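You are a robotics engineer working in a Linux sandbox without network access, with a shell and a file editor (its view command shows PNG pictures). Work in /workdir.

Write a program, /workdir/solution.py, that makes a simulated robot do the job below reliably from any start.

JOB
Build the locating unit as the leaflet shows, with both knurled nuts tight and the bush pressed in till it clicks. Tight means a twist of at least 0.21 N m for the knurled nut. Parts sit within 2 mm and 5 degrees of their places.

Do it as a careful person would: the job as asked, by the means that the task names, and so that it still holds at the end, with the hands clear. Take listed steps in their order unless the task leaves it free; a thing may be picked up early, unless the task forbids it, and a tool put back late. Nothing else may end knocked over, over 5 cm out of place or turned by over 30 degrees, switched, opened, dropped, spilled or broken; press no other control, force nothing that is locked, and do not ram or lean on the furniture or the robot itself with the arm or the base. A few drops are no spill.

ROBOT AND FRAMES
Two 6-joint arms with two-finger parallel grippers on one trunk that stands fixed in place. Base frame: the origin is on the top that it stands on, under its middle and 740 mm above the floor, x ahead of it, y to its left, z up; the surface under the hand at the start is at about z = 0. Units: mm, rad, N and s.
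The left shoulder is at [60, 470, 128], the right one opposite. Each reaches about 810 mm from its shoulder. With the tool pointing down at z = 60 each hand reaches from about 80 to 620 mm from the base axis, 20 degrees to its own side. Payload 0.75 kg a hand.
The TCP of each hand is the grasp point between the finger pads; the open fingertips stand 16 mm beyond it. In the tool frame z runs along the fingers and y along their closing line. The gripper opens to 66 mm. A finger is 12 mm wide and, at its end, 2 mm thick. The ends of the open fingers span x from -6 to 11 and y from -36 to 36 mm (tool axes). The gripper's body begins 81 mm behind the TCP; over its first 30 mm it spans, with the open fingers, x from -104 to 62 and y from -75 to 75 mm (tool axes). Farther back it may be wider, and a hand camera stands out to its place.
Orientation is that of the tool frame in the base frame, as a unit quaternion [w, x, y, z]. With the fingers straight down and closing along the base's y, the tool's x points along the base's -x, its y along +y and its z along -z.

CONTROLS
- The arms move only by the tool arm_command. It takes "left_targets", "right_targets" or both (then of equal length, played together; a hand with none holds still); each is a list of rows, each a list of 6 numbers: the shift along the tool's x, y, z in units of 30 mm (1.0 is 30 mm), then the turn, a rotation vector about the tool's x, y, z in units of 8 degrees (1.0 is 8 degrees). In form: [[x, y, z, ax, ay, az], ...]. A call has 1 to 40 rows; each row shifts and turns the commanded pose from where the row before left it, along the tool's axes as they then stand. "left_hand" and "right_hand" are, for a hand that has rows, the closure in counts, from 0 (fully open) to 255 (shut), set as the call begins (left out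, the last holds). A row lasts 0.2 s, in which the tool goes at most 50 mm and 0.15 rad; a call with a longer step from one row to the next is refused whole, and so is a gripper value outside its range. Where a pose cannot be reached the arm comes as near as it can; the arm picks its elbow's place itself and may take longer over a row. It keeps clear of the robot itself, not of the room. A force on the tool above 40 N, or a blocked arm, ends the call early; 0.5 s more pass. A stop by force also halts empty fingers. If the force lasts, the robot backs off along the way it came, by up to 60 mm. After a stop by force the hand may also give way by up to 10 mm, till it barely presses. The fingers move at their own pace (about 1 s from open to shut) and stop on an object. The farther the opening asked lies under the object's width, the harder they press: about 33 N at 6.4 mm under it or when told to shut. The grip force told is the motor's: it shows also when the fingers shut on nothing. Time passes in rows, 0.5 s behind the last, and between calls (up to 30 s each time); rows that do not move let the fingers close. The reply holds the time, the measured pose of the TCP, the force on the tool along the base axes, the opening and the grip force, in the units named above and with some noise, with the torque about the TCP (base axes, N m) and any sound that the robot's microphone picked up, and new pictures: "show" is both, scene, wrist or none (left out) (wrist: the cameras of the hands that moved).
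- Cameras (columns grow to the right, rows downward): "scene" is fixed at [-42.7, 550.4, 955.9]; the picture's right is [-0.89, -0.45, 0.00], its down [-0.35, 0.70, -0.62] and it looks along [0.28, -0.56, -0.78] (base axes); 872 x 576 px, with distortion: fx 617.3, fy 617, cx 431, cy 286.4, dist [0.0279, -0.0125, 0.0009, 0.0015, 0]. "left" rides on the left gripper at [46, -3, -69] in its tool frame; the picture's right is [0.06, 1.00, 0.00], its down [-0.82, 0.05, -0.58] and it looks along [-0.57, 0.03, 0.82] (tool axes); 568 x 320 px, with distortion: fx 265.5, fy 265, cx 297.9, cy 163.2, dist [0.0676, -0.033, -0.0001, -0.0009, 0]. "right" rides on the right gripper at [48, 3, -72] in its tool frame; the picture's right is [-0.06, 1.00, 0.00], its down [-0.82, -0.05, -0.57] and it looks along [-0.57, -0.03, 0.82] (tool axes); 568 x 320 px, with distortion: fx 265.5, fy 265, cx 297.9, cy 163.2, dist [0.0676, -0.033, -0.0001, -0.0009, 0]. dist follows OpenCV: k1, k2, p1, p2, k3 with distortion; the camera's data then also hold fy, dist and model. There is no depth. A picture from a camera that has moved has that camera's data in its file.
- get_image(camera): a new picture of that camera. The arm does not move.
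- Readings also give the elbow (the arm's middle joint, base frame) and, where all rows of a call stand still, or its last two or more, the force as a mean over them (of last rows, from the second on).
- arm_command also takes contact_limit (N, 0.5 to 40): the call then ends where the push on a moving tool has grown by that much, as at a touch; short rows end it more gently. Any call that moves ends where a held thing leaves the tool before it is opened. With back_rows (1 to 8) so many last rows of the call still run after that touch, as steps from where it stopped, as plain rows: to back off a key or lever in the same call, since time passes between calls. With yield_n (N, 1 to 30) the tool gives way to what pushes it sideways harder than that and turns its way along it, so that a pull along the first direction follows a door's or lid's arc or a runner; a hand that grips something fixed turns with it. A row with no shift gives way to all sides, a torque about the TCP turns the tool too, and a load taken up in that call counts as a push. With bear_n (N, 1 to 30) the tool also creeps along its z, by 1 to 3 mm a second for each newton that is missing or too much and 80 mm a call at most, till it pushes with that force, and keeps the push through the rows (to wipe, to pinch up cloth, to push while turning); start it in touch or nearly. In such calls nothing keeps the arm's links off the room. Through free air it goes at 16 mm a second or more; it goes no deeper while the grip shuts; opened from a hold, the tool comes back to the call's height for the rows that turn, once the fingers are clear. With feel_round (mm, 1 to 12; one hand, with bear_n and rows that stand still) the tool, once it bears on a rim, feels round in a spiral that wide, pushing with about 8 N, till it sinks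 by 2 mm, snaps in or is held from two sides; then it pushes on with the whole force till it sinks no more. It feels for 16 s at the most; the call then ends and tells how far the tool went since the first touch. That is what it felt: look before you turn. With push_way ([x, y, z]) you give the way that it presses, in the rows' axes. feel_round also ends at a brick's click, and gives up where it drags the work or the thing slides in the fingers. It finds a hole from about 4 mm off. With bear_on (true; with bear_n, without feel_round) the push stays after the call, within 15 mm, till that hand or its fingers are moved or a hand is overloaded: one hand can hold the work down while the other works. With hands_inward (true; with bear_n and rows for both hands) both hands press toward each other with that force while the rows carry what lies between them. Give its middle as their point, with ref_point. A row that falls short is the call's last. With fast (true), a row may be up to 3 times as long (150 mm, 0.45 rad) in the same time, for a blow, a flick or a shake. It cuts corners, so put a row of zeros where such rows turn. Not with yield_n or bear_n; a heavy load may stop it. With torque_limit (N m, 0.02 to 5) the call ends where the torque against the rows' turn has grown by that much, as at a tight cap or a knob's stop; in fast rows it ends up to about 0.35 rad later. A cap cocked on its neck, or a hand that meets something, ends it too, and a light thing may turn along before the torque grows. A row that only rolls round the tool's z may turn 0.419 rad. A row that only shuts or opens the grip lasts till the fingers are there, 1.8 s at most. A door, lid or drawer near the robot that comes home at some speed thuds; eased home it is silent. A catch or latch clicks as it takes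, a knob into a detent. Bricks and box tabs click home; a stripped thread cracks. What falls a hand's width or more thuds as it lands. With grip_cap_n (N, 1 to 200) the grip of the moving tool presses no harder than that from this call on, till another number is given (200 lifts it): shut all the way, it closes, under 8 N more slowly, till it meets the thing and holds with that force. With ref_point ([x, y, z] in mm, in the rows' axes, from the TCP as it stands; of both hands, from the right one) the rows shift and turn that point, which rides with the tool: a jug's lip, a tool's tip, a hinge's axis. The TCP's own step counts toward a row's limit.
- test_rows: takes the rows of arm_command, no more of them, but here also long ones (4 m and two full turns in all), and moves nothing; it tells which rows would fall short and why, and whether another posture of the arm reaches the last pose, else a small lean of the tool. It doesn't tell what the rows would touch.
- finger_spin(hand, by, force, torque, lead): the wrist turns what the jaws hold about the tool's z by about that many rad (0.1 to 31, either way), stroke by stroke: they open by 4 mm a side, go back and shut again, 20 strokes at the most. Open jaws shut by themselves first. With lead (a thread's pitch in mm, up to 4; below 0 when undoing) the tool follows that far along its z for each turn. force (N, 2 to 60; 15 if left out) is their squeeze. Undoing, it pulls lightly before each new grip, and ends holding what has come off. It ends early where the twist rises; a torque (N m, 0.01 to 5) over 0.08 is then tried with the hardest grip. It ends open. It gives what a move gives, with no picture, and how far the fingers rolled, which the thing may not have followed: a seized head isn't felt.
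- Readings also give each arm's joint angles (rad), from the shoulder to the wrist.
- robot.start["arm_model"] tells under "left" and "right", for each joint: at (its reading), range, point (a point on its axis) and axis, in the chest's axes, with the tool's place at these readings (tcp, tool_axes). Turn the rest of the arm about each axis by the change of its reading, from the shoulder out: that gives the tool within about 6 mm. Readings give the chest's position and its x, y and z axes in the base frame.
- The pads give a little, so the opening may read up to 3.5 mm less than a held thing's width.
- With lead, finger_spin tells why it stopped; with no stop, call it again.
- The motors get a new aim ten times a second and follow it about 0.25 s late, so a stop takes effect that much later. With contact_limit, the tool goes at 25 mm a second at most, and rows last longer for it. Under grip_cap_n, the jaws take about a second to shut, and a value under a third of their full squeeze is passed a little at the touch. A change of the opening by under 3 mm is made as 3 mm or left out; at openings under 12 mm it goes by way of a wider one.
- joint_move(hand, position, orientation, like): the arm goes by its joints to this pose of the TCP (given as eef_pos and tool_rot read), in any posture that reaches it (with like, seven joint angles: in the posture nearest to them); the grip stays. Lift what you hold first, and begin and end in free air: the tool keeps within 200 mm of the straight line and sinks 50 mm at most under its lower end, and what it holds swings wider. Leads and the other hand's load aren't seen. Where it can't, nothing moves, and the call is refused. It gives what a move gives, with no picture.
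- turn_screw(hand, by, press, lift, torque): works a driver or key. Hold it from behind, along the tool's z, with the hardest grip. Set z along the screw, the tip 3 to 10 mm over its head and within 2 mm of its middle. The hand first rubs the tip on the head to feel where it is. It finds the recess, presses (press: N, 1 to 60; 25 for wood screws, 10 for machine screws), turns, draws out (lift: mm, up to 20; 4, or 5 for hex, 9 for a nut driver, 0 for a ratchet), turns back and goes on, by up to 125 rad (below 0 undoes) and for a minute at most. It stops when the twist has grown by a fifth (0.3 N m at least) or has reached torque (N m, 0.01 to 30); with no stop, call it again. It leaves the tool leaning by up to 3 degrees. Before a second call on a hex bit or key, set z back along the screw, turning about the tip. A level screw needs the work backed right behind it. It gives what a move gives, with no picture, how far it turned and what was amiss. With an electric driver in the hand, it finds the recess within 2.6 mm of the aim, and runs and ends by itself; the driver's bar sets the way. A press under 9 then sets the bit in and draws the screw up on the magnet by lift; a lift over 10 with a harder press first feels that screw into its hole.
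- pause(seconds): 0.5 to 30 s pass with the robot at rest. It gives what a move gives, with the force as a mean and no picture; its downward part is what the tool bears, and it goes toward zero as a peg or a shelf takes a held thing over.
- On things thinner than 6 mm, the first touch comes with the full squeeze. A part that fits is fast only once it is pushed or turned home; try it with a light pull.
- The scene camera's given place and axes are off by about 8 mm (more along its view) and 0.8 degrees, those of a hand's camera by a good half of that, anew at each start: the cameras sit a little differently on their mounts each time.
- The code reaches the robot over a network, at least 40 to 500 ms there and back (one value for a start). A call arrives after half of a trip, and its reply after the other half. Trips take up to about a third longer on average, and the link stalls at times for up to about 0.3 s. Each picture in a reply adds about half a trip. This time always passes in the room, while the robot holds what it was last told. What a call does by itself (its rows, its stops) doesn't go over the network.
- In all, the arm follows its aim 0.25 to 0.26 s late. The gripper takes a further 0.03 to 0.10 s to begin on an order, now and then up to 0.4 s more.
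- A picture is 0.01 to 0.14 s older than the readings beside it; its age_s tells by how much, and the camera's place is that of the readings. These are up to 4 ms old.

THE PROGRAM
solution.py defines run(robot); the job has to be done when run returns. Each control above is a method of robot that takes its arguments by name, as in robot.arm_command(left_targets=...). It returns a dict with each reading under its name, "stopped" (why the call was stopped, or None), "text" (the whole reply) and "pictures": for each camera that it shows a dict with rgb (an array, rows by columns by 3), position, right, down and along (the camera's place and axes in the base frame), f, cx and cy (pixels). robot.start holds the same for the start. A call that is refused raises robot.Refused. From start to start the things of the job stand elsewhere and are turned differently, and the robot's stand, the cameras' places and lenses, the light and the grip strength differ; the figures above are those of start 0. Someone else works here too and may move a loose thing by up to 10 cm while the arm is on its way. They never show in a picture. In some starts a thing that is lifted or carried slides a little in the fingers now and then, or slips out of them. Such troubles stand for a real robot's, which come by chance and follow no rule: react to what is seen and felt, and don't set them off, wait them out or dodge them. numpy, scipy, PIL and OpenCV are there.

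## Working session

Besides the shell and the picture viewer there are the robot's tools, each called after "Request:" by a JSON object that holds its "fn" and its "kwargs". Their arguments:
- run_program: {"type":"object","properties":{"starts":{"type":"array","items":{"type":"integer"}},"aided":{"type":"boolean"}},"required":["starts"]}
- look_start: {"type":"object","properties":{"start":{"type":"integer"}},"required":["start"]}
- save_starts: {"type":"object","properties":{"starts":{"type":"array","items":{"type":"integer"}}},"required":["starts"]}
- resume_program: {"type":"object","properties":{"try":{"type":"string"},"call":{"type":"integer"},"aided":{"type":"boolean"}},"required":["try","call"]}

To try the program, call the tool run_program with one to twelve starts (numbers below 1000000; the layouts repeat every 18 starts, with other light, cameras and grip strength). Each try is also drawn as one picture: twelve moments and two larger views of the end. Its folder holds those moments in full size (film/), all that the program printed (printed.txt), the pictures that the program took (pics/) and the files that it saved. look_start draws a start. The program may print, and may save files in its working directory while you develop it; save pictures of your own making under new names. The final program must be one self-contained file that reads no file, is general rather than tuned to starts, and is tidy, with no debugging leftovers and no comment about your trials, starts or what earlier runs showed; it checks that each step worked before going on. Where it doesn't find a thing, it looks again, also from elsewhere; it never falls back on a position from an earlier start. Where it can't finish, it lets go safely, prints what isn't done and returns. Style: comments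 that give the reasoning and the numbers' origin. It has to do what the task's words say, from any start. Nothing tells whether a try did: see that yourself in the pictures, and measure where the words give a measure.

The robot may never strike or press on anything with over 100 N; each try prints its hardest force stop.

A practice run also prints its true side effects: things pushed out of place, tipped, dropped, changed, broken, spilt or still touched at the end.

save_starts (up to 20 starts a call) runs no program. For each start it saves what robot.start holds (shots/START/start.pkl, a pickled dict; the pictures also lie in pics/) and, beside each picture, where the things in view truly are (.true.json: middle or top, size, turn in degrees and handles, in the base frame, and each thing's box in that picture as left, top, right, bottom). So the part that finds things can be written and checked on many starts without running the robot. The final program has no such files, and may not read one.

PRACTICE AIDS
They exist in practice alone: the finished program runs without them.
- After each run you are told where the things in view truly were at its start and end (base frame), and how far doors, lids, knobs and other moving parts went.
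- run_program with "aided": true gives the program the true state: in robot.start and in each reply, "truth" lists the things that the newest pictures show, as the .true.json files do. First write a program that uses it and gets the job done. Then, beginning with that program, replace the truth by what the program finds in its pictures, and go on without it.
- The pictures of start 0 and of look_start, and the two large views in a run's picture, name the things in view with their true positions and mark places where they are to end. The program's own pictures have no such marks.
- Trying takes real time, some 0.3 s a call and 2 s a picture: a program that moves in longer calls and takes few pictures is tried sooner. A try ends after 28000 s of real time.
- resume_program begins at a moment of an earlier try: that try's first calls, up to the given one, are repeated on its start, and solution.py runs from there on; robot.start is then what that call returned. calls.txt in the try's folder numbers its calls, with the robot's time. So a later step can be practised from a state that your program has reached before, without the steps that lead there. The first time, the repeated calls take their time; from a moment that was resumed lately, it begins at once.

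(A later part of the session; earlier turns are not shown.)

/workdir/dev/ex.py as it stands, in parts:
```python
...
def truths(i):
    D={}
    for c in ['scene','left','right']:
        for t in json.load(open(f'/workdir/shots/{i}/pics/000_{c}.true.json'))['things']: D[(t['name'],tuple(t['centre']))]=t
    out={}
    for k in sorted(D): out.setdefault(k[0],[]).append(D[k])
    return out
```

```bash
cd /workdir && ls -la . dev tmp runs && cat dev/kin.py dev/ex.py
```

```text
.:
total 40
drwxr-xr-x  8 agent agent 4096 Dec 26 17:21 .
drwxr-xr-x 22 root  root  4096 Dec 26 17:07 ..
drwxr-xr-x  3 agent agent 4096 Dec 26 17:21 dev
drwxr-xr-x  2 agent agent 4096 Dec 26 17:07 pics
drwxr-xr-x 11 agent agent 4096 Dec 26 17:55 runs
drwxr-xr-x 20 agent agent 4096 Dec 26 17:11 shots
-rw-r--r--  1 agent agent 1062 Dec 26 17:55 solution.py
drwxr-xr-x  3 agent agent 4096 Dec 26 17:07 start0
drwxr-xr-x  2 agent agent 4096 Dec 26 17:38 tmp

dev:
total 24
drwxr-xr-x 3 agent agent 4096 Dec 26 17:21 .
drwxr-xr-x 8 agent agent 4096 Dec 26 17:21 ..
drwxr-xr-x 2 agent agent 4096 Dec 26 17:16 __pycache__
-rw-r--r-- 1 agent agent 1457 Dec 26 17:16 ex.py
-rw-r--r-- 1 agent agent 3938 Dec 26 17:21 fit.py
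-rw-r--r-- 1 agent agent 3377 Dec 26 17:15 kin.py

runs:
total 44
drwxr-xr-x 11 agent agent 4096 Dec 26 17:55 .
drwxr-xr-x  8 agent agent 4096 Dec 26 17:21 ..
drwxr-xr-x  3 agent agent 4096 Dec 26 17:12 002_start1
drwxr-xr-x  4 agent agent 4096 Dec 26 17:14 003_start0
drwxr-xr-x  4 agent agent 4096 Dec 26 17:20 004_start4
drwxr-xr-x  4 agent agent 4096 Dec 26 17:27 005_start13
drwxr-xr-x  4 agent agent 4096 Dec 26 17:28 005_start16
drwxr-xr-x  4 agent agent 4096 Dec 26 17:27 005_start6
drwxr-xr-x  4 agent agent 4096 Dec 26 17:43 006_start13
drwxr-xr-x  4 agent agent 4096 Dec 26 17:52 007_start13
drwxr-xr-x  4 agent agent 4096 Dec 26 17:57 008_start13

tmp:
total 26376
drwxr-xr-x 2 agent agent    4096 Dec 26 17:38 .
drwxr-xr-x 8 agent agent    4096 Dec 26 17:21 ..
-rw-r--r-- 1 agent agent 1365915 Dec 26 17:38 a.png
-rw-r--r-- 1 agent agent   20263 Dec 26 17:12 all.txt
-rw-r--r-- 1 agent agent 2456823 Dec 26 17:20 b.png
-rw-r--r-- 1 agent agent 3694791 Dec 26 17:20 c.png
-rw-r--r-- 1 agent agent 2283330 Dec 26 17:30 cal1.pkl
-rw-r--r-- 1 agent agent    2162 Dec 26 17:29 cal1.py
-rw-r--r-- 1 agent agent    2573 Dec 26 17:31 cal2.py
-rw-r--r-- 1 agent agent    2352 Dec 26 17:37 cal3.pkl
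-rw-r--r-- 1 agent agent    5354 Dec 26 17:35 cal3.py
-rw-r--r-- 1 agent agent    2824 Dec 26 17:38 cal4.py
-rw-r--r-- 1 agent agent   38704 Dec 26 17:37 cams.pkl
-rw-r--r-- 1 agent agent 3511190 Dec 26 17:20 d.png
-rw-r--r-- 1 agent agent 4677709 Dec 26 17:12 m0.png
-rw-r--r-- 1 agent agent 4351386 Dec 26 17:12 m1.png
-rw-r--r-- 1 agent agent 4548292 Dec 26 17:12 m2.png
-rw-r--r-- 1 agent agent     536 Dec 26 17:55 t.py
import numpy as np, cv2, pickle, json
from scipy.spatial.transform import Rotation as Rot
np.set_printoptions(precision=2, suppress=True, linewidth=200)
DOWN=np.diag([-1.,1,-1])
def qR(q): return Rot.from_quat([q[1],q[2],q[3],q[0]]).as_matrix()
def rx(a): c,s=np.cos(a),np.sin(a); return np.array([[1,0,0],[0,c,-s],[0,s,c]])
def ry(a): c,s=np.cos(a),np.sin(a); return np.array([[c,0,s],[0,1,0],[-s,0,c]])
def rz(a): c,s=np.cos(a),np.sin(a); return np.array([[c,-s,0],[s,c,0],[0,0,1]])
rad=np.radians
def T(R,p):
    M=np.eye(4); M[:3,:3]=R; M[:3,3]=p; return M
def inv(M): return T(M[:3,:3].T,-M[:3,:3].T@M[:3,3])
def rv(R): return Rot.from_matrix(R[:3,:3]).as_rotvec()
def ex(v): return Rot.from_rotvec(v).as_matrix()
SH={'left':np.array([60,470,128.]),'right':np.array([60,-470,128.])}
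L1=np.hypot(300,60); A1=np.arctan2(60,300); L2=300.; L3=199.7
def fk(h,q):
    R0=rz(q[0]); e=SH[h]+R0@ry(q[1]+A1)@[0,0,L1]; R=R0@ry(q[1]+q[2]); w=e+R@[0,0,L2]
    R=R@rz(q[3])@ry(q[4])@rz(q[5])
    return T(R,w+R[:,2]*L3)
def ik(h,M):
    w=M[:3,3]-M[:3,2]*L3-SH[h]; d=np.linalg.norm(w)
    if d>L1+L2-1: return None
    q0=np.arctan2(w[1],w[0]); el=np.arccos((d*d-L1*L1-L2*L2)/(2*L1*L2))
    up=np.arctan2(np.hypot(w[0],w[1]),w[2])-np.arctan2(L2*np.sin(el),L1+L2*np.cos(el))
    q1=up-A1; q2=el+A1
    W=(rz(q0)@ry(q1+q2)).T@M[:3,:3]
    return np.array([q0,q1,q2,np.arctan2(W[1,2],W[0,2]),np.arccos(np.clip(W[2,2],-1,1)),np.arctan2(W[2,1],-W[2,0])])
def joints(r,h):
    q=np.array(r[h+'_joint angles'])[[0,1,3,4,5,6]]
    return q*([-1,1,1,-1,1,-1] if h=='left' else 1)
def pose(r,h): return T(qR(r[h+'_tool_rot']),r[h+'_eef_pos'])
def camT(p):
    R=np.array([p['right'],p['down'],p['along']]).T
    u,_,v=np.linalg.svd(R); return T(u@v,p['position'])
def Kmat(p): return np.array([[p['f'],0,p['cx']],[0,p['fy'],p['cy']],[0,0,1]])
def proj(p,C,X):
    X=(np.atleast_2d(X)-C[:3,3])@C[:3,:3]; x,y=X[:,0]/X[:,2],X[:,1]/X[:,2]; k1,k2,p1,p2,k3=p['dist']; r2=x*x+y*y
    g=1+k1*r2+k2*r2*r2
    return np.c_[p['f']*(x*g+2*p1*x*y+p2*(r2+2*x*x))+p['cx'],p['fy']*(y*g+p1*(r2+2*y*y)+2*p2*x*y)+p['cy']]
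def back(p,C,uv,z):
    n=cv2.undistortPoints(np.array(uv,float).reshape(-1,1,2),Kmat(p),np.array(p['dist'],float)).reshape(-1,2)
    d=np.c_[n,np.ones(len(n))]@C[:3,:3].T
    return C[:3,3]+d*((z-C[2,3])/d[:,2])[:,None]
def rows(M0,M1,step=40,astep=0.13):
    r=rv(inv(M0)@M1); dp=M1[:3,3]-M0[:3,3]
    n=int(max(1,np.ceil(np.linalg.norm(dp)/step),np.ceil(np.linalg.norm(r)/astep)))
    return [list((M0[:3,:3]@ex(r*i/n)).T@dp/n/30)+list(np.degrees(r/n)/8) for i in range(n)]
def jrows(h,M0,M1):
    q0,q1=ik(h,M0),ik(h,M1)
    n=1
    while True:
        P=[fk(h,q0+(q1-q0)*i/n) for i in range(n+1)]
        D=[inv(a)@b for a,b in zip(P,P[1:])]
        if all(np.linalg.norm(d[:3,3])<45 and np.linalg.norm(rv(d))<0.145 for d in D): break
        n+=1
    return [list(d[:3,3]/30)+list(np.degrees(rv(d))/8) for d in D]
def ok(h,M):
    q=ik(h,M)
    return q is not None and q[2]>0.45 and q[1]<1.15 and -1.7<q[1] and q[2]<3 and 0.15<q[4]<2.12 and abs(q[5])<2.98 and abs(q[3])<2.9
def montage(ims,n,path,scale=1):
    ims=[cv2.resize(i,None,fx=scale,fy=scale,interpolation=cv2.INTER_CUBIC if scale>1 else cv2.INTER_AREA) if scale!=1 else i for i in ims]
    while len(ims)%n: ims.append(ims[0]*0)
    cv2.imwrite(path,np.vstack([np.hstack(ims[i:i+n]) for i in range(0,len(ims),n)])[:,:,::-1])
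from kin import *
class X:
    def __init__(s,robot):
        s.robot=robot; s.r=robot.start; s.cmd={h:pose(robot.start,h) for h in SH}; s.log=[]
    def go(s,h,M,show='none',tag='',**k):
        if not ok(h,M): print('not ok',tag,h,M[:3,3],ik(h,M)); return None
        R=jrows(h,s.cmd[h],M)
        while len(R)>36:
            r=s.robot.arm_command(**{h+'_targets':R[:30]},**k); R=R[30:]
        r=s.robot.arm_command(**{h+'_targets':R+[[0]*6]*3},show=show,**k)
        s.cmd[h]=M
        if r['stopped'] or 'reach' in r['text']: print(tag,r['stopped'],[l for l in r['text'].split('\n') if 'reach' in l]); s.cmd[h]=pose(r,h)
        r=dict(r); r['cmd']=M; r['hand']=h; r['tag']=tag; s.log.append(r); s.r=r
        return r
    def save(s): pickle.dump(s.log,open('log.pkl','wb'))
def aim(h,target,dist,yaw,lean,side=0,off=(0,0)):
    """tool pose whose camera sees target at a pixel offset; yaw: heading of the view; lean>0 fingers outward"""
    R=rz(rad(yaw))@ry(rad(-lean))@rx(rad(side))@DOWN
    d=np.array([-0.57,0,0.82])+off[0]*np.array([0,1,0])+off[1]*np.array([-0.82,0,-0.57]); d/=np.linalg.norm(d)
    return T(R,np.array(target,float)-R@(np.array([47,0,-71])+d*dist))
def truths(i):
    D={}
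    for c in ['scene','left','right']:
        for t in json.load(open(f'/workdir/shots/{i}/pics/000_{c}.true.json'))['things']: D[(t['name'],tuple(t['centre']))]=t
    out={}
    for k in sorted(D): out.setdefault(k[0],[]).append(D[k])
    return out
```

```bash
cd /workdir && cat dev/fit.py && cat tmp/cal3.py && cat tmp/cal4.py
```

```text
from kin import *
from scipy.optimize import least_squares
def circle(x,y,z,r,n=None):
    n=n or int(max(14,r*2.5)); a=(np.arange(n)+.5)*2*np.pi/n
    return np.c_[x+r*np.cos(a),y+r*np.sin(a),np.full(n,z),-np.sin(a),np.cos(a),np.zeros(n)]
def seg(a,b,n=None):
    a,b=np.array(a,float),np.array(b,float); L=np.linalg.norm(b-a); n=n or int(max(3,L/4))
    return np.c_[a+((np.arange(n)+.5)/n)[:,None]*(b-a),np.tile((b-a)/L,(n,1))]
def rect(x,y,z,hx,hy,n=(None,None)):
    c=[(x-hx,y-hy,z),(x+hx,y-hy,z),(x+hx,y+hy,z),(x-hx,y+hy,z)]
    return np.vstack([seg(c[i],c[(i+1)%4],n[i%2]) for i in range(4)])
def prep(p):
    if 'img' not in p: p['img']=cv2.GaussianBlur(p['rgb'].astype(np.float32),(0,0),0.7)
    return p['img']
def fmask(p):
    if 'fm' not in p:
        g=cv2.GaussianBlur(p['rgb'].max(2),(0,0),1.5)
        m=np.zeros(g.shape,np.uint8)
        cv2.fillPoly(m,[np.array([(0,140),(205,100),(230,140),(160,320),(0,320)]),np.array([(568,150),(385,105),(365,140),(430,320),(568,320)])],1)
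        p['fm']=cv2.dilate(m&(g<70),np.ones((9,9),np.uint8))
    return p['fm']
def pn(p,C,E):
    uv=proj(p,C,E[:,:3]); t=proj(p,C,E[:,:3]+.1*E[:,3:6])-uv; t/=np.linalg.norm(t,axis=1)[:,None]+1e-12
    return uv,np.c_[-t[:,1],t[:,0]]
def valid(p,C,E,uv):
    H,W=p['rgb'].shape[:2]
    v=(uv[:,0]>3)&(uv[:,0]<W-4)&(uv[:,1]>3)&(uv[:,1]<H-4)&((E[:,:3]-C[:3,3])@C[:3,2]>20)
    if H==320:
        i=np.clip(uv.round(),0,[W-1,H-1]).astype(int); v&=fmask(p)[i[:,1],i[:,0]]==0
    return v
def search(p,uv,n,reach):
    s=np.arange(-reach-1,reach+1.01,.5); P=(uv[:,None]+s[None,:,None]*n[:,None]).astype(np.float32)
    I=cv2.remap(prep(p),P[...,0],P[...,1],cv2.INTER_CUBIC,borderMode=cv2.BORDER_REPLICATE)
    g=np.linalg.norm(I[:,2:]-I[:,:-2],axis=2); s=s[1:-1]
    pk=(g[:,1:-1]>g[:,:-2])&(g[:,1:-1]>=g[:,2:])
    sc=np.where(pk,np.sqrt(g[:,1:-1])*np.exp(-.5*(s[1:-1]/reach)**2),0); k=sc.argmax(1)+1; i=np.arange(len(uv))
    a,b,c=g[i,k-1],g[i,k],g[i,k+1]
    return s[k]+.25*(a-c)/np.minimum(a-2*b+c,-1e-6),np.where(sc.max(1)>0,b,0)
def shift(p,uv,n,R=40):
    I=prep(p); gx=cv2.Sobel(I,-1,1,0)/8; gy=cv2.Sobel(I,-1,0,1)/8
    H,W=I.shape[:2]; S=np.zeros((2*R+1,2*R+1))
    gx=np.pad(gx*(1-fmask(p))[...,None],((R,R),(R,R),(0,0))); gy=np.pad(gy*(1-fmask(p))[...,None],((R,R),(R,R),(0,0)))
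    for (u,v),(a,b) in zip(uv.round().astype(int),n):
        X,Y=gx[v:v+2*R+1,u:u+2*R+1],gy[v:v+2*R+1,u:u+2*R+1]
        S+=np.minimum(np.maximum(np.linalg.norm(X*a+Y*b,axis=2)-np.linalg.norm(X*b-Y*a,axis=2),0),15)
    S=cv2.GaussianBlur(S,(0,0),1.5); v,u=np.unravel_index(S.argmax(),S.shape)
    return np.array([u-R,v-R])
def move(C,d): return C@T(ex(d[3:]),d[:3])
def fitcam(p,C0,E,coarse=True,sig=(15,.06)):
    C=C0
    if coarse:
        uv,n=pn(p,C,E); v=valid(p,C,E,uv)
        if v.sum()<30: return None
        d=shift(p,uv[v],n[v]); C=move(C,np.array([0,0,0,d[1]/p['f']*.93,-d[0]/p['f']*.93,0]))
    for reach in(9,9,6,6,4,3,2,2):
        uv,n=pn(p,C,E); v=valid(p,C,E,uv); uv,n,Ev=uv[v],n[v],E[v]
        if v.sum()<20: return None
        o,g=search(p,uv,n,reach); tgt=uv+o[:,None]*n; w=np.minimum(g/20,1)*(g>5)
        def res(d):
            M=move(C,d); D=inv(C0)@M
            return np.r_[w*((proj(p,M,Ev[:,:3])-tgt)*n).sum(1),D[:3,3]/sig[0],rv(D)/sig[1]]
        s=least_squares(res,np.zeros(6),loss='cauchy',f_scale=reach/5,x_scale=[1,1,1,.005,.005,.005],max_nfev=8); C=move(C,s.x)
    r=((proj(p,C,Ev[:,:3])-tgt)*n).sum(1); good=(abs(r)<1)&(g>5)
    idx=np.where(v)[0]
    return dict(C=C,frac=good.mean(),n=good.sum(),idx=idx[good],tgt=tgt[good],nrm=n[good],rms=np.sqrt((r[good]**2).mean()))
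def draw(p,C,E,sc=1):
    im=cv2.resize(p['rgb'],None,fx=sc,fy=sc,interpolation=cv2.INTER_CUBIC); uv=proj(p,C,E[:,:3]); v=valid(p,C,E,uv)
    for u,w in (uv[v]+.5)*sc-.5: cv2.circle(im,(int(round(u)),int(round(w))),0 if sc<2 else 1,(255,0,255),-1)
    return im
def tr(M,E): return np.c_[E[:,:3]@M[:3,:3].T+M[:3,3],E[:,3:6]@M[:3,:3].T]
import sys; sys.path.insert(0,'/workdir/dev')
from ex import *; from fit import *
from scipy.sparse import lil_matrix
def grav(h,q,m=(0.5,0.5,0.9)):
    R0=rz(q[0]); S=SH[h]; e=S+R0@ry(q[1]+A1)@[0,0,L1]; R=R0@ry(q[1]+q[2]); w=e+R@[0,0,L2]; R4=R@rz(q[3]); R5=R4@ry(q[4]); c=w+R5[:,2]*100
    ax=[np.array([0,0,1.]),R0[:,1],R0[:,1],R[:,2],R4[:,1],R5[:,2]]; pt=[S,S,e,w,w,w]; P=[e,w,c]
    G=np.zeros((6,3))
    for j in range(6):
        for k in range(3): G[j,k]=np.cross(P[k]-pt[j],[0,0,-9.81e-3])@ax[j]*(j<=[1,2,5][k])
    return G@m
G0=dict(bz=24,hx=54,hy=89,sx=41,sy=76,sr=5,sz=3.7,dy=26,dr=6.7,lx=-42.3,lhx=7,lhy=45,studz=89,study=48,studr=4.6,
  px=62,py=20,h1=48,r1=6,h2=26,r2=6.7, Bx=130,By=75,Bz=22,nx1=-95,nx2=-30,ny=-35,nr=15,ni=6,bx=35,br=14,bi=8.5,wx=100,wy=40,wr=13,wi=6,hox=35,hor=7.5)
K=list(G0)
def geo(g,kind):
    g=dict(zip(K,g)); z=g['bz']
    if kind=='base': return np.vstack([rect(0,0,z,g['hx'],g['hy'],(28,45)),rect(g['lx'],0,z,g['lhx'],g['lhy'],(4,20))]+[circle(0,s*g['dy'],z,g['dr'],16) for s in(-1,1)]+[circle(a*g['sx'],b*g['sy'],z+g['sz'],g['sr'],14) for a in(-1,1) for b in(-1,1)]+[circle(0,s*g['study'],g['studz'],g['studr'],14) for s in(-1,1)])
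    if kind=='board': return np.vstack([rect(0,0,g['Bz'],g['Bx'],g['By'],(50,30))]+[circle(*a,24) for a in[(-g['nx1'],-g['ny'],42,g['nr']),(-g['nx2'],-g['ny'],42,g['nr']),(-g['bx'],-g['ny'],39,g['br']),(-g['bx'],-g['ny'],39,g['bi']),(-g['wx'],-g['ny'],38,g['wr']),(-g['wx'],-g['wy'],38,g['wr']),(-g['hox'],-g['wy'],g['Bz'],g['hor'])]])@np.diag([-1,1,1,-1,1,1])@np.diag([1,-1,1,1,-1,1])
    return np.vstack([rect(0,0,kind,g['px'],g['py'],(30,10))]+[circle(s*x,0,kind,r,16) for s in(-1,1) for x,r in[(g['h1'],g['r1']),(g['h2'],g['r2'])]])
if __name__=='__main__':
    D=pickle.load(open('tmp/cal1.pkl','rb')); logs={i:pickle.load(open(f'runs/005_start{i}/log.pkl','rb')) for i in(6,16,13)}
    names=K[:]; x0=list(G0.values()); sig=[5]*len(K); sig[K.index('dy')]=.2; sig[K.index('studz')]=15; sig[K.index('px')]=.1;sig[K.index('Bx')]=.3;sig[K.index('Bz')]=.02
    def add(n,v,s):
        names.extend([n]*len(v)); x0.extend(v); sig.extend(s); return slice(len(x0)-len(v),len(x0))
    P={}
    for i,B in {6:[334,50],16:[292,97],13:[338,-50]}.items():
        t=truths(i); P[i,'base']=add('base',[*B,0],[30,30,.01])
        for n in['red shim','green shim','blue shim','riser block','parts board']: P[i,n]=add(n,[*t[n][0]['centre'][:2],rad(t[n][0]['yaw'])],[.3,.3,.005])
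        for h in SH: P[i,h]=add('arm',[0]*18,[.08]*6+[.005]*6+[5]*3+[.008]*3)
    for d in D:
        d['p']=logs[d['i']][d['k']]['pictures'][d['h']]; d['qr']=ik(d['h'],d['pose']); d['g']=grav(d['h'],d['qr']); d['mount']=inv(d['pose'])@d['cam']; d['C']=d['f']['C']
        d['things']=[('base','base')] if d['tag']=='base' else [('parts board','board')] if d['h']=='right' else [('red shim',23),('green shim',24),('blue shim',25),('riser block',30)]
        d['n']=add('pic',[0]*6,[.4]*3+[.002]*3)
    x0=np.array(x0,float); sig=np.array(sig,float); x=x0.copy()
    def cam(d,x):
        a=x[P[d['i'],d['h']]]; return move(move(fk(d['h'],d['qr']+a[:6]+a[6:12]*d['g'])@d['mount'],a[12:18]),x[d['n']])
    def pts(d,x): return np.vstack([tr(T(rz(x[P[d['i'],n]][2]),[*x[P[d['i'],n]][:2],0]),geo(x[:len(K)],k)) for n,k in d['things']])
    for it in range(6):
        for d in D:
            if it<3: d['f']=fitcam(d['p'],d['C'] if it==0 else cam(d,x),pts(d,x),coarse=it==0 or d['h']=='right' and d['tag']=='own')
            else:
                C=cam(d,x); E=pts(d,x); uv,n=pn(d['p'],C,E); v=np.where(valid(d['p'],C,E,uv))[0]; o,g=search(d['p'],uv[v],n[v],3); k=g>8
                d['f']=dict(idx=v[k],tgt=(uv[v]+o[:,None]*n[v])[k],nrm=n[v][k],frac=(abs(o)<.7).mean())
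        for gn in range(5):
            H=np.diag(1/sig**2); b=-(x-x0)/sig**2
            for d in D:
                f=d['f']
                if f is None or f['frac']<.55: continue
                def r(x): return ((proj(d['p'],cam(d,x),pts(d,x)[f['idx'],:3])-f['tgt'])*f['nrm']).sum(1)
                gi=range(15) if d['tag']=='base' else range(21,len(K)) if d['h']=='right' else range(15,21)
                I=np.r_[list(gi),np.r_[P[d['i'],d['h']]],np.r_[d['n']],np.concatenate([np.r_[P[d['i'],n]] for n,_ in d['things']])]
                r0=r(x)
                if gn in(0,2):
                    d['J']=np.zeros((len(r0),len(I)))
                    for j,k in enumerate(I): y=x.copy(); y[k]+=1e-5; d['J'][:,j]=(r(y)-r0)/1e-5
                J=d['J']; w=1/(1+(r0/(.5 if it or gn>2 else 30))**2)/.8**2
                H[np.ix_(I,I)]+=J.T@(J*w[:,None]); b[I]-=J.T@(w*r0)
            x=x+np.linalg.solve(H,b)
        print(it,np.mean([d['f']['frac'] for d in D if d['f']]),flush=True)
    print({k:round(float(v),2) for k,v in zip(K,x)})
    for i in logs:
        print(i,'base',x[P[i,'base']]*[1,1,57.3])
        for h in SH:
            a=x[P[i,h]]; nn=np.array([x[d['n']] for d in D if d['i']==i and d['h']==h]); print(' ',h,np.degrees(a[:12]),a[12:15],np.degrees(a[15:]),'pic',nn.std(0)*[1,1,1,57,57,57])
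    pickle.dump([(d['i'],d['k'],d['h'],d['tag'],cam(d,x)) for d in D],open('tmp/cams.pkl','wb'))
    pickle.dump({k:x[v] for k,v in P.items()},open('tmp/cal3.pkl','wb'))
    S=[d for d in D if d['i']==6 and d['h']=='right']
    montage([draw(d['p'],cam(d,x),pts(d,x),2)[:380,250:950] for d in S[3:5]+S[20:22]],2,'tmp/a.png')
import sys; sys.path.insert(0,'/workdir/dev')
from ex import *; from fit import *
P=pickle.load(open('tmp/cal3.pkl','rb'))
D=[]
for i in(6,16,13):
    for r in pickle.load(open(f'runs/005_start{i}/log.pkl','rb')):
        if r['tag']=='finger':
            h=r['hand']; p=r['pictures'][h]
            if r[h+'_width']>5: D.append(dict(key=(i,h),p=p,w=r[h+'_width'],m=move(inv(pose(r,h))@camT(p),P[i,h][12:18])))
keys=sorted({d['key'] for d in D})
d0=[d for d in D if d['key']==(6,'right')]; a=[d for d in d0 if d['w']>65][0]; b=[d for d in d0 if abs(d['w']-13.9)<1][0]
def tri(obs):
    s=least_squares(lambda X:np.concatenate([proj(d['p'],d['m'],[X[0],sg*(X[1]+d['w']/2),X[2]])[0]-uv for d,sg,uv in obs]),[0,0,0.]); return s.x,s.fun
print(tri([(a,-1,(208.5,129)),(a,1,(397,118)),(b,-1,(281,125)),(b,1,(321.5,122))]))
print(tri([(a,-1,(214.5,151)),(a,1,(392,140))]))
def line(obs,z0,z1,x):
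    def res(x):
        o=[]
        for d,sg,uv in obs:
            u=proj(d['p'],d['m'],[[x[0],sg*(x[1]+d['w']/2),z0],[x[2],sg*(x[3]+d['w']/2),z1]]); t=u[1]-u[0]; t/=np.linalg.norm(t); o.append((uv-u[0])@[-t[1],t[0]])
        return o
    s=least_squares(res,x); return s.x
A=line([(a,-1,(208.5,129)),(a,1,(397,118)),(b,-1,(281,125)),(b,1,(321.5,122)),(a,-1,(60,186.5)),(a,1,(539.5,156.5)),(b,-1,(122.5,215)),(b,1,(490,195))],14,-15,[6,2,20,15.])
C=line([(a,-1,(214.5,151)),(a,1,(392,140)),(a,-1,(162.5,319)),(a,1,(485,319)),(b,-1,(262.5,319)),(b,1,(358.5,319))],14,-40,[-6,0,-20,2.])
g=np.r_[8.98,2.19,14.75,14.89,-1.46,0.01,-21.17,5.52,0,15.5,0,15.5]; print(g)
def lines(g,w): return np.vstack([np.vstack([seg([g[0],s*(g[1]+w/2),14],[g[2],s*(g[3]+w/2),-15],20),seg([g[4],s*(g[5]+w/2),14],[g[6],s*(g[7]+w/2),-40],25),seg([7.5,s*(g[8]+w/2),g[9]],[0,s*(g[10]+w/2),g[11]],8)]) for s in(-1,1)])
x=np.r_[g,np.zeros(6*len(keys))]
def M(d,x): k=12+6*keys.index(d['key']); return move(d['m'],x[k:k+6])
for reach in(6,5,4,3,2,2):
    for d in D:
        E=lines(x,d['w']); uv,n=pn(d['p'],M(d,x),E); v=np.where((uv[:,0]>3)&(uv[:,0]<564)&(uv[:,1]<316))[0]; o,gg=search(d['p'],uv[v],n[v],reach); k=gg>10; d['idx']=v[k]; d['tgt']=(uv[v]+o[:,None]*n[v])[k]; d['n']=n[v][k]
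    def res(x): return np.concatenate([x[12:]/np.tile([.7]*3+[.002]*3,len(keys))*.5,(x[:12]-g)/20]+[((proj(d['p'],M(d,x),lines(x,d['w'])[d['idx'],:3])-d['tgt'])*d['n']).sum(1) for d in D])
    s=least_squares(res,x,loss='soft_l1',f_scale=.5,x_scale='jac',max_nfev=10); x=s.x; print(x[:12],np.median(abs(s.fun)))
print(x[12:].reshape(-1,6)*[1,1,1,57,57,57])
lut=((np.arange(256)/255)**.5*255).astype(np.uint8); ims=[]
for d in D[::8]:
    im=cv2.resize(lut[d['p']['rgb']],None,fx=1.5,fy=1.5)
    for u in (proj(d['p'],M(d,x),lines(x,d['w'])[:,:3])+.5)*1.5-.5: cv2.circle(im,tuple(u.round().astype(int)),1,(255,0,255),-1)
    ims.append(im[130:])
montage(ims,2,'tmp/a.png')
```

View /workdir/start0/pics/000_scene.png

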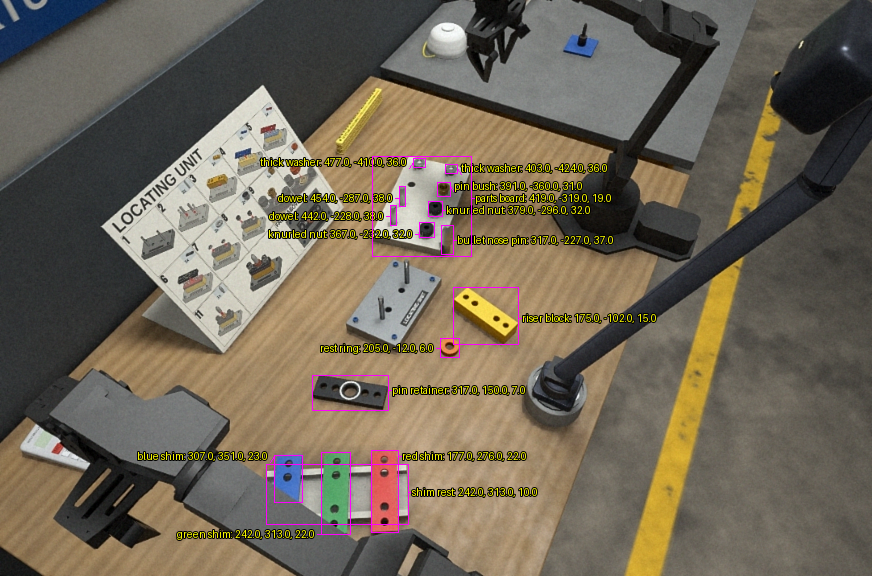

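```bash
cd /workdir && cat > tmp/t.py <<'E'
import sys; sys.path.insert(0,'/workdir/dev')
from ex import *
for i in range(18):
    t=truths(i); s=f'L{i}: '
    for n,k in [('riser block','riser'),('pin retainer','ret'),('rest ring','ring'),('bullet nose pin','pin'),('parts board','board'),('shim rest','rest'),('leaflet','leaf')]:
        for nn in t:
            if n in nn:
                a=t[nn][0]; s+=f"{k}({a['centre'][0]:.0f},{a['centre'][1]:.0f}"+(f"|{a['yaw']:.0f}" if k not in('ring','pin') else '')+") "
    print(s)
print(list(truths(0)))
print(set(n for i in range(18) for n in truths(i)))
E
python tmp/t.py; cat runs/008_start13/printed.txt | head -60
```

```text
L0: riser(175,-102|165) ret(317,150|-163) ring(205,-12) pin(317,-227) board(419,-319|-79) rest(242,313|-60) 
L1: riser(91,143|129) ret(328,305|101) ring(449,-369) pin(121,33) board(369,-159|-88) leaf(646,146|-95) 
L2: riser(413,294|-118) ret(146,116|77) ring(409,-359) pin(456,108) board(213,-196|-59) leaf(599,164|-95) 
L3: riser(440,56|112) ret(244,97|4) ring(171,-94) pin(28,-130) board(292,-325|-92) leaf(609,-82|-94) 
L4: riser(125,180|-95) ret(357,266|-46) ring(128,25) pin(310,-58) board(224,-246|-81) leaf(544,97|-92) 
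L5: riser(422,148|-103) ret(191,259|-164) ring(149,171) pin(205,-178) board(294,-217|-85) leaf(573,28|-90) 
L6: riser(414,297|159) ret(188,-77|116) ring(171,-212) pin(470,-102) board(358,-197|-87) leaf(632,3|-86) 
L7: riser(225,150|11) ret(448,136|-116) ring(120,10) pin(405,-117) board(449,-296|-91) rest(272,280|-97) 
L8: riser(182,-8|-15) ret(222,119|-165) ring(220,-120) pin(496,-288) board(365,-369|-98) rest(263,314|-113) 
L9: riser(51,216|48) ret(234,309|128) ring(362,-294) pin(9,-85) board(229,-167|-86) leaf(485,57|-86) 
L10: riser(130,194|124) ret(282,242|-34) ring(-3,117) pin(413,-307) board(193,-213|-99) leaf(553,-46|-93) 
L11: riser(265,217|-26) ret(139,59|136) ring(418,105) pin(162,-271) board(347,-265|-93) leaf(591,37|-88) 
L12: riser(151,67|171) ret(105,252|36) ring(431,-23) pin(507,-243) board(300,-246|-70) leaf(602,79|-96) 
L13: riser(254,-111|-71) ret(418,113|113) ring(548,-342) pin(171,-232) board(385,-328|-90) rest(239,300|-84) 
L14: riser(303,258|-172) ret(377,27|73) ring(125,-186) pin(175,-72) board(331,-239|-94) leaf(533,68|-91) 
L15: riser(219,96|-165) ret(234,250|-77) ring(622,-138) pin(166,-9) board(333,-222|-100) leaf(538,154|-88) 
L16: riser(176,230|-149) ret(392,148|-74) ring(220,-408) pin(248,-10) board(261,-183|-98) leaf(571,62|-96) 
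L17: riser(329,252|108) ret(468,87|-52) ring(197,-47) pin(165,-96) board(420,-243|-89) leaf(646,33|-93) 
['blue shim', 'bullet nose pin', 'dowel', 'green shim', 'knurled nut', 'parts board', 'pin bush', 'pin retainer', 'red shim', 'rest ring', 'riser block', 'shim rest', 'thick washer']
{'shim rest', 'blue shim', 'pin bush', 'thick washer', 'bullet nose pin', 'knurled nut', 'pin retainer', 'riser block', 'green shim', 'dowel', 'parts board', 'red shim', 'leaflet', 'folding rule', 'rest ring'}
-170 ['every row is in reach']
-136 ['every row is in reach']
-102 ['every row is in reach']
-68 ['every row is in reach']
-34 ['every row is in reach']
0 ['every row is in reach']
34 ['every row is in reach']
68 ['every row is in reach']
102 ['every row is in reach']
136 ['every row is in reach']
170 ['every row is in reach']
{'stopped': None, 'text': 'every row is in reach', 'every row is in reach': '', 'pictures': {}}
90 60 -20 ['right hand would fall short: row 1, 2, 3, 4, 5, 6, 7, 8, 9, 10, 11, 12, 13, 14, 15, 16, 17, 18, 19, 20, 21, 22 (row 1: the arm wou']
90 60 40 ['right hand would fall short: row 1, 2, 3, 4, 5, 6, 7, 8, 9, 10, 11, 12, 13, 14, 15, 16, 17, 18, 19, 20, 21, 22 (row 1: the arm wou']
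90 150 -20 ['right hand would fall short: row 1, 2, 3, 4, 5, 6, 7, 8, 9, 10, 11, 12, 13, 14, 15, 16, 17, 18, 19, 20, 21, 22 (row 1: the arm wou']
90 150 40 ['right hand would fall short: row 1, 2, 3, 4, 5, 6, 7, 8, 9, 10, 11, 12, 13, 14, 15, 16, 17, 18, 19, 20, 21, 22 (row 1: the arm wou']
0 60 -20 ['right hand would fall short: row 1, 2, 3, 4, 5, 6, 7, 8, 9, 10, 11, 12, 13, 14, 15, 16, 17, 18, 19, 20, 21, 22 (row 1: the arm wou']
0 60 40 ['right hand would fall short: row 1, 2, 3, 4, 5, 6, 7, 8, 9, 10, 11, 12, 13, 14, 15, 16, 17, 18, 19, 20, 21, 22 (row 1: the arm wou']
180 60 -20 ['right hand would fall short: row 1, 2, 3, 4, 5, 6, 7, 8, 9, 10, 11, 12, 13, 14, 15, 16, 17, 18, 19, 20, 21, 22 (row 1: the arm wou']
180 60 40 ['right hand would fall short: row 1, 2, 3, 4, 5, 6, 7, 8, 9, 10, 11, 12, 13, 14, 15, 16, 17, 18, 19, 20, 21, 22 (row 1: the arm wou']
-45 60 -20 ['right hand would fall short: row 1, 2, 3, 4, 5, 6, 7, 8, 9, 10, 11, 12, 13, 14, 15, 16, 17, 18, 19, 20, 21, 22 (row 1: the arm wou']
-45 60 40 ['right hand would fall short: row 1, 2, 3, 4, 5, 6, 7, 8, 9, 10, 11, 12, 13, 14, 15, 16, 17, 18, 19, 20, 21, 22 (row 1: the arm wou']
```

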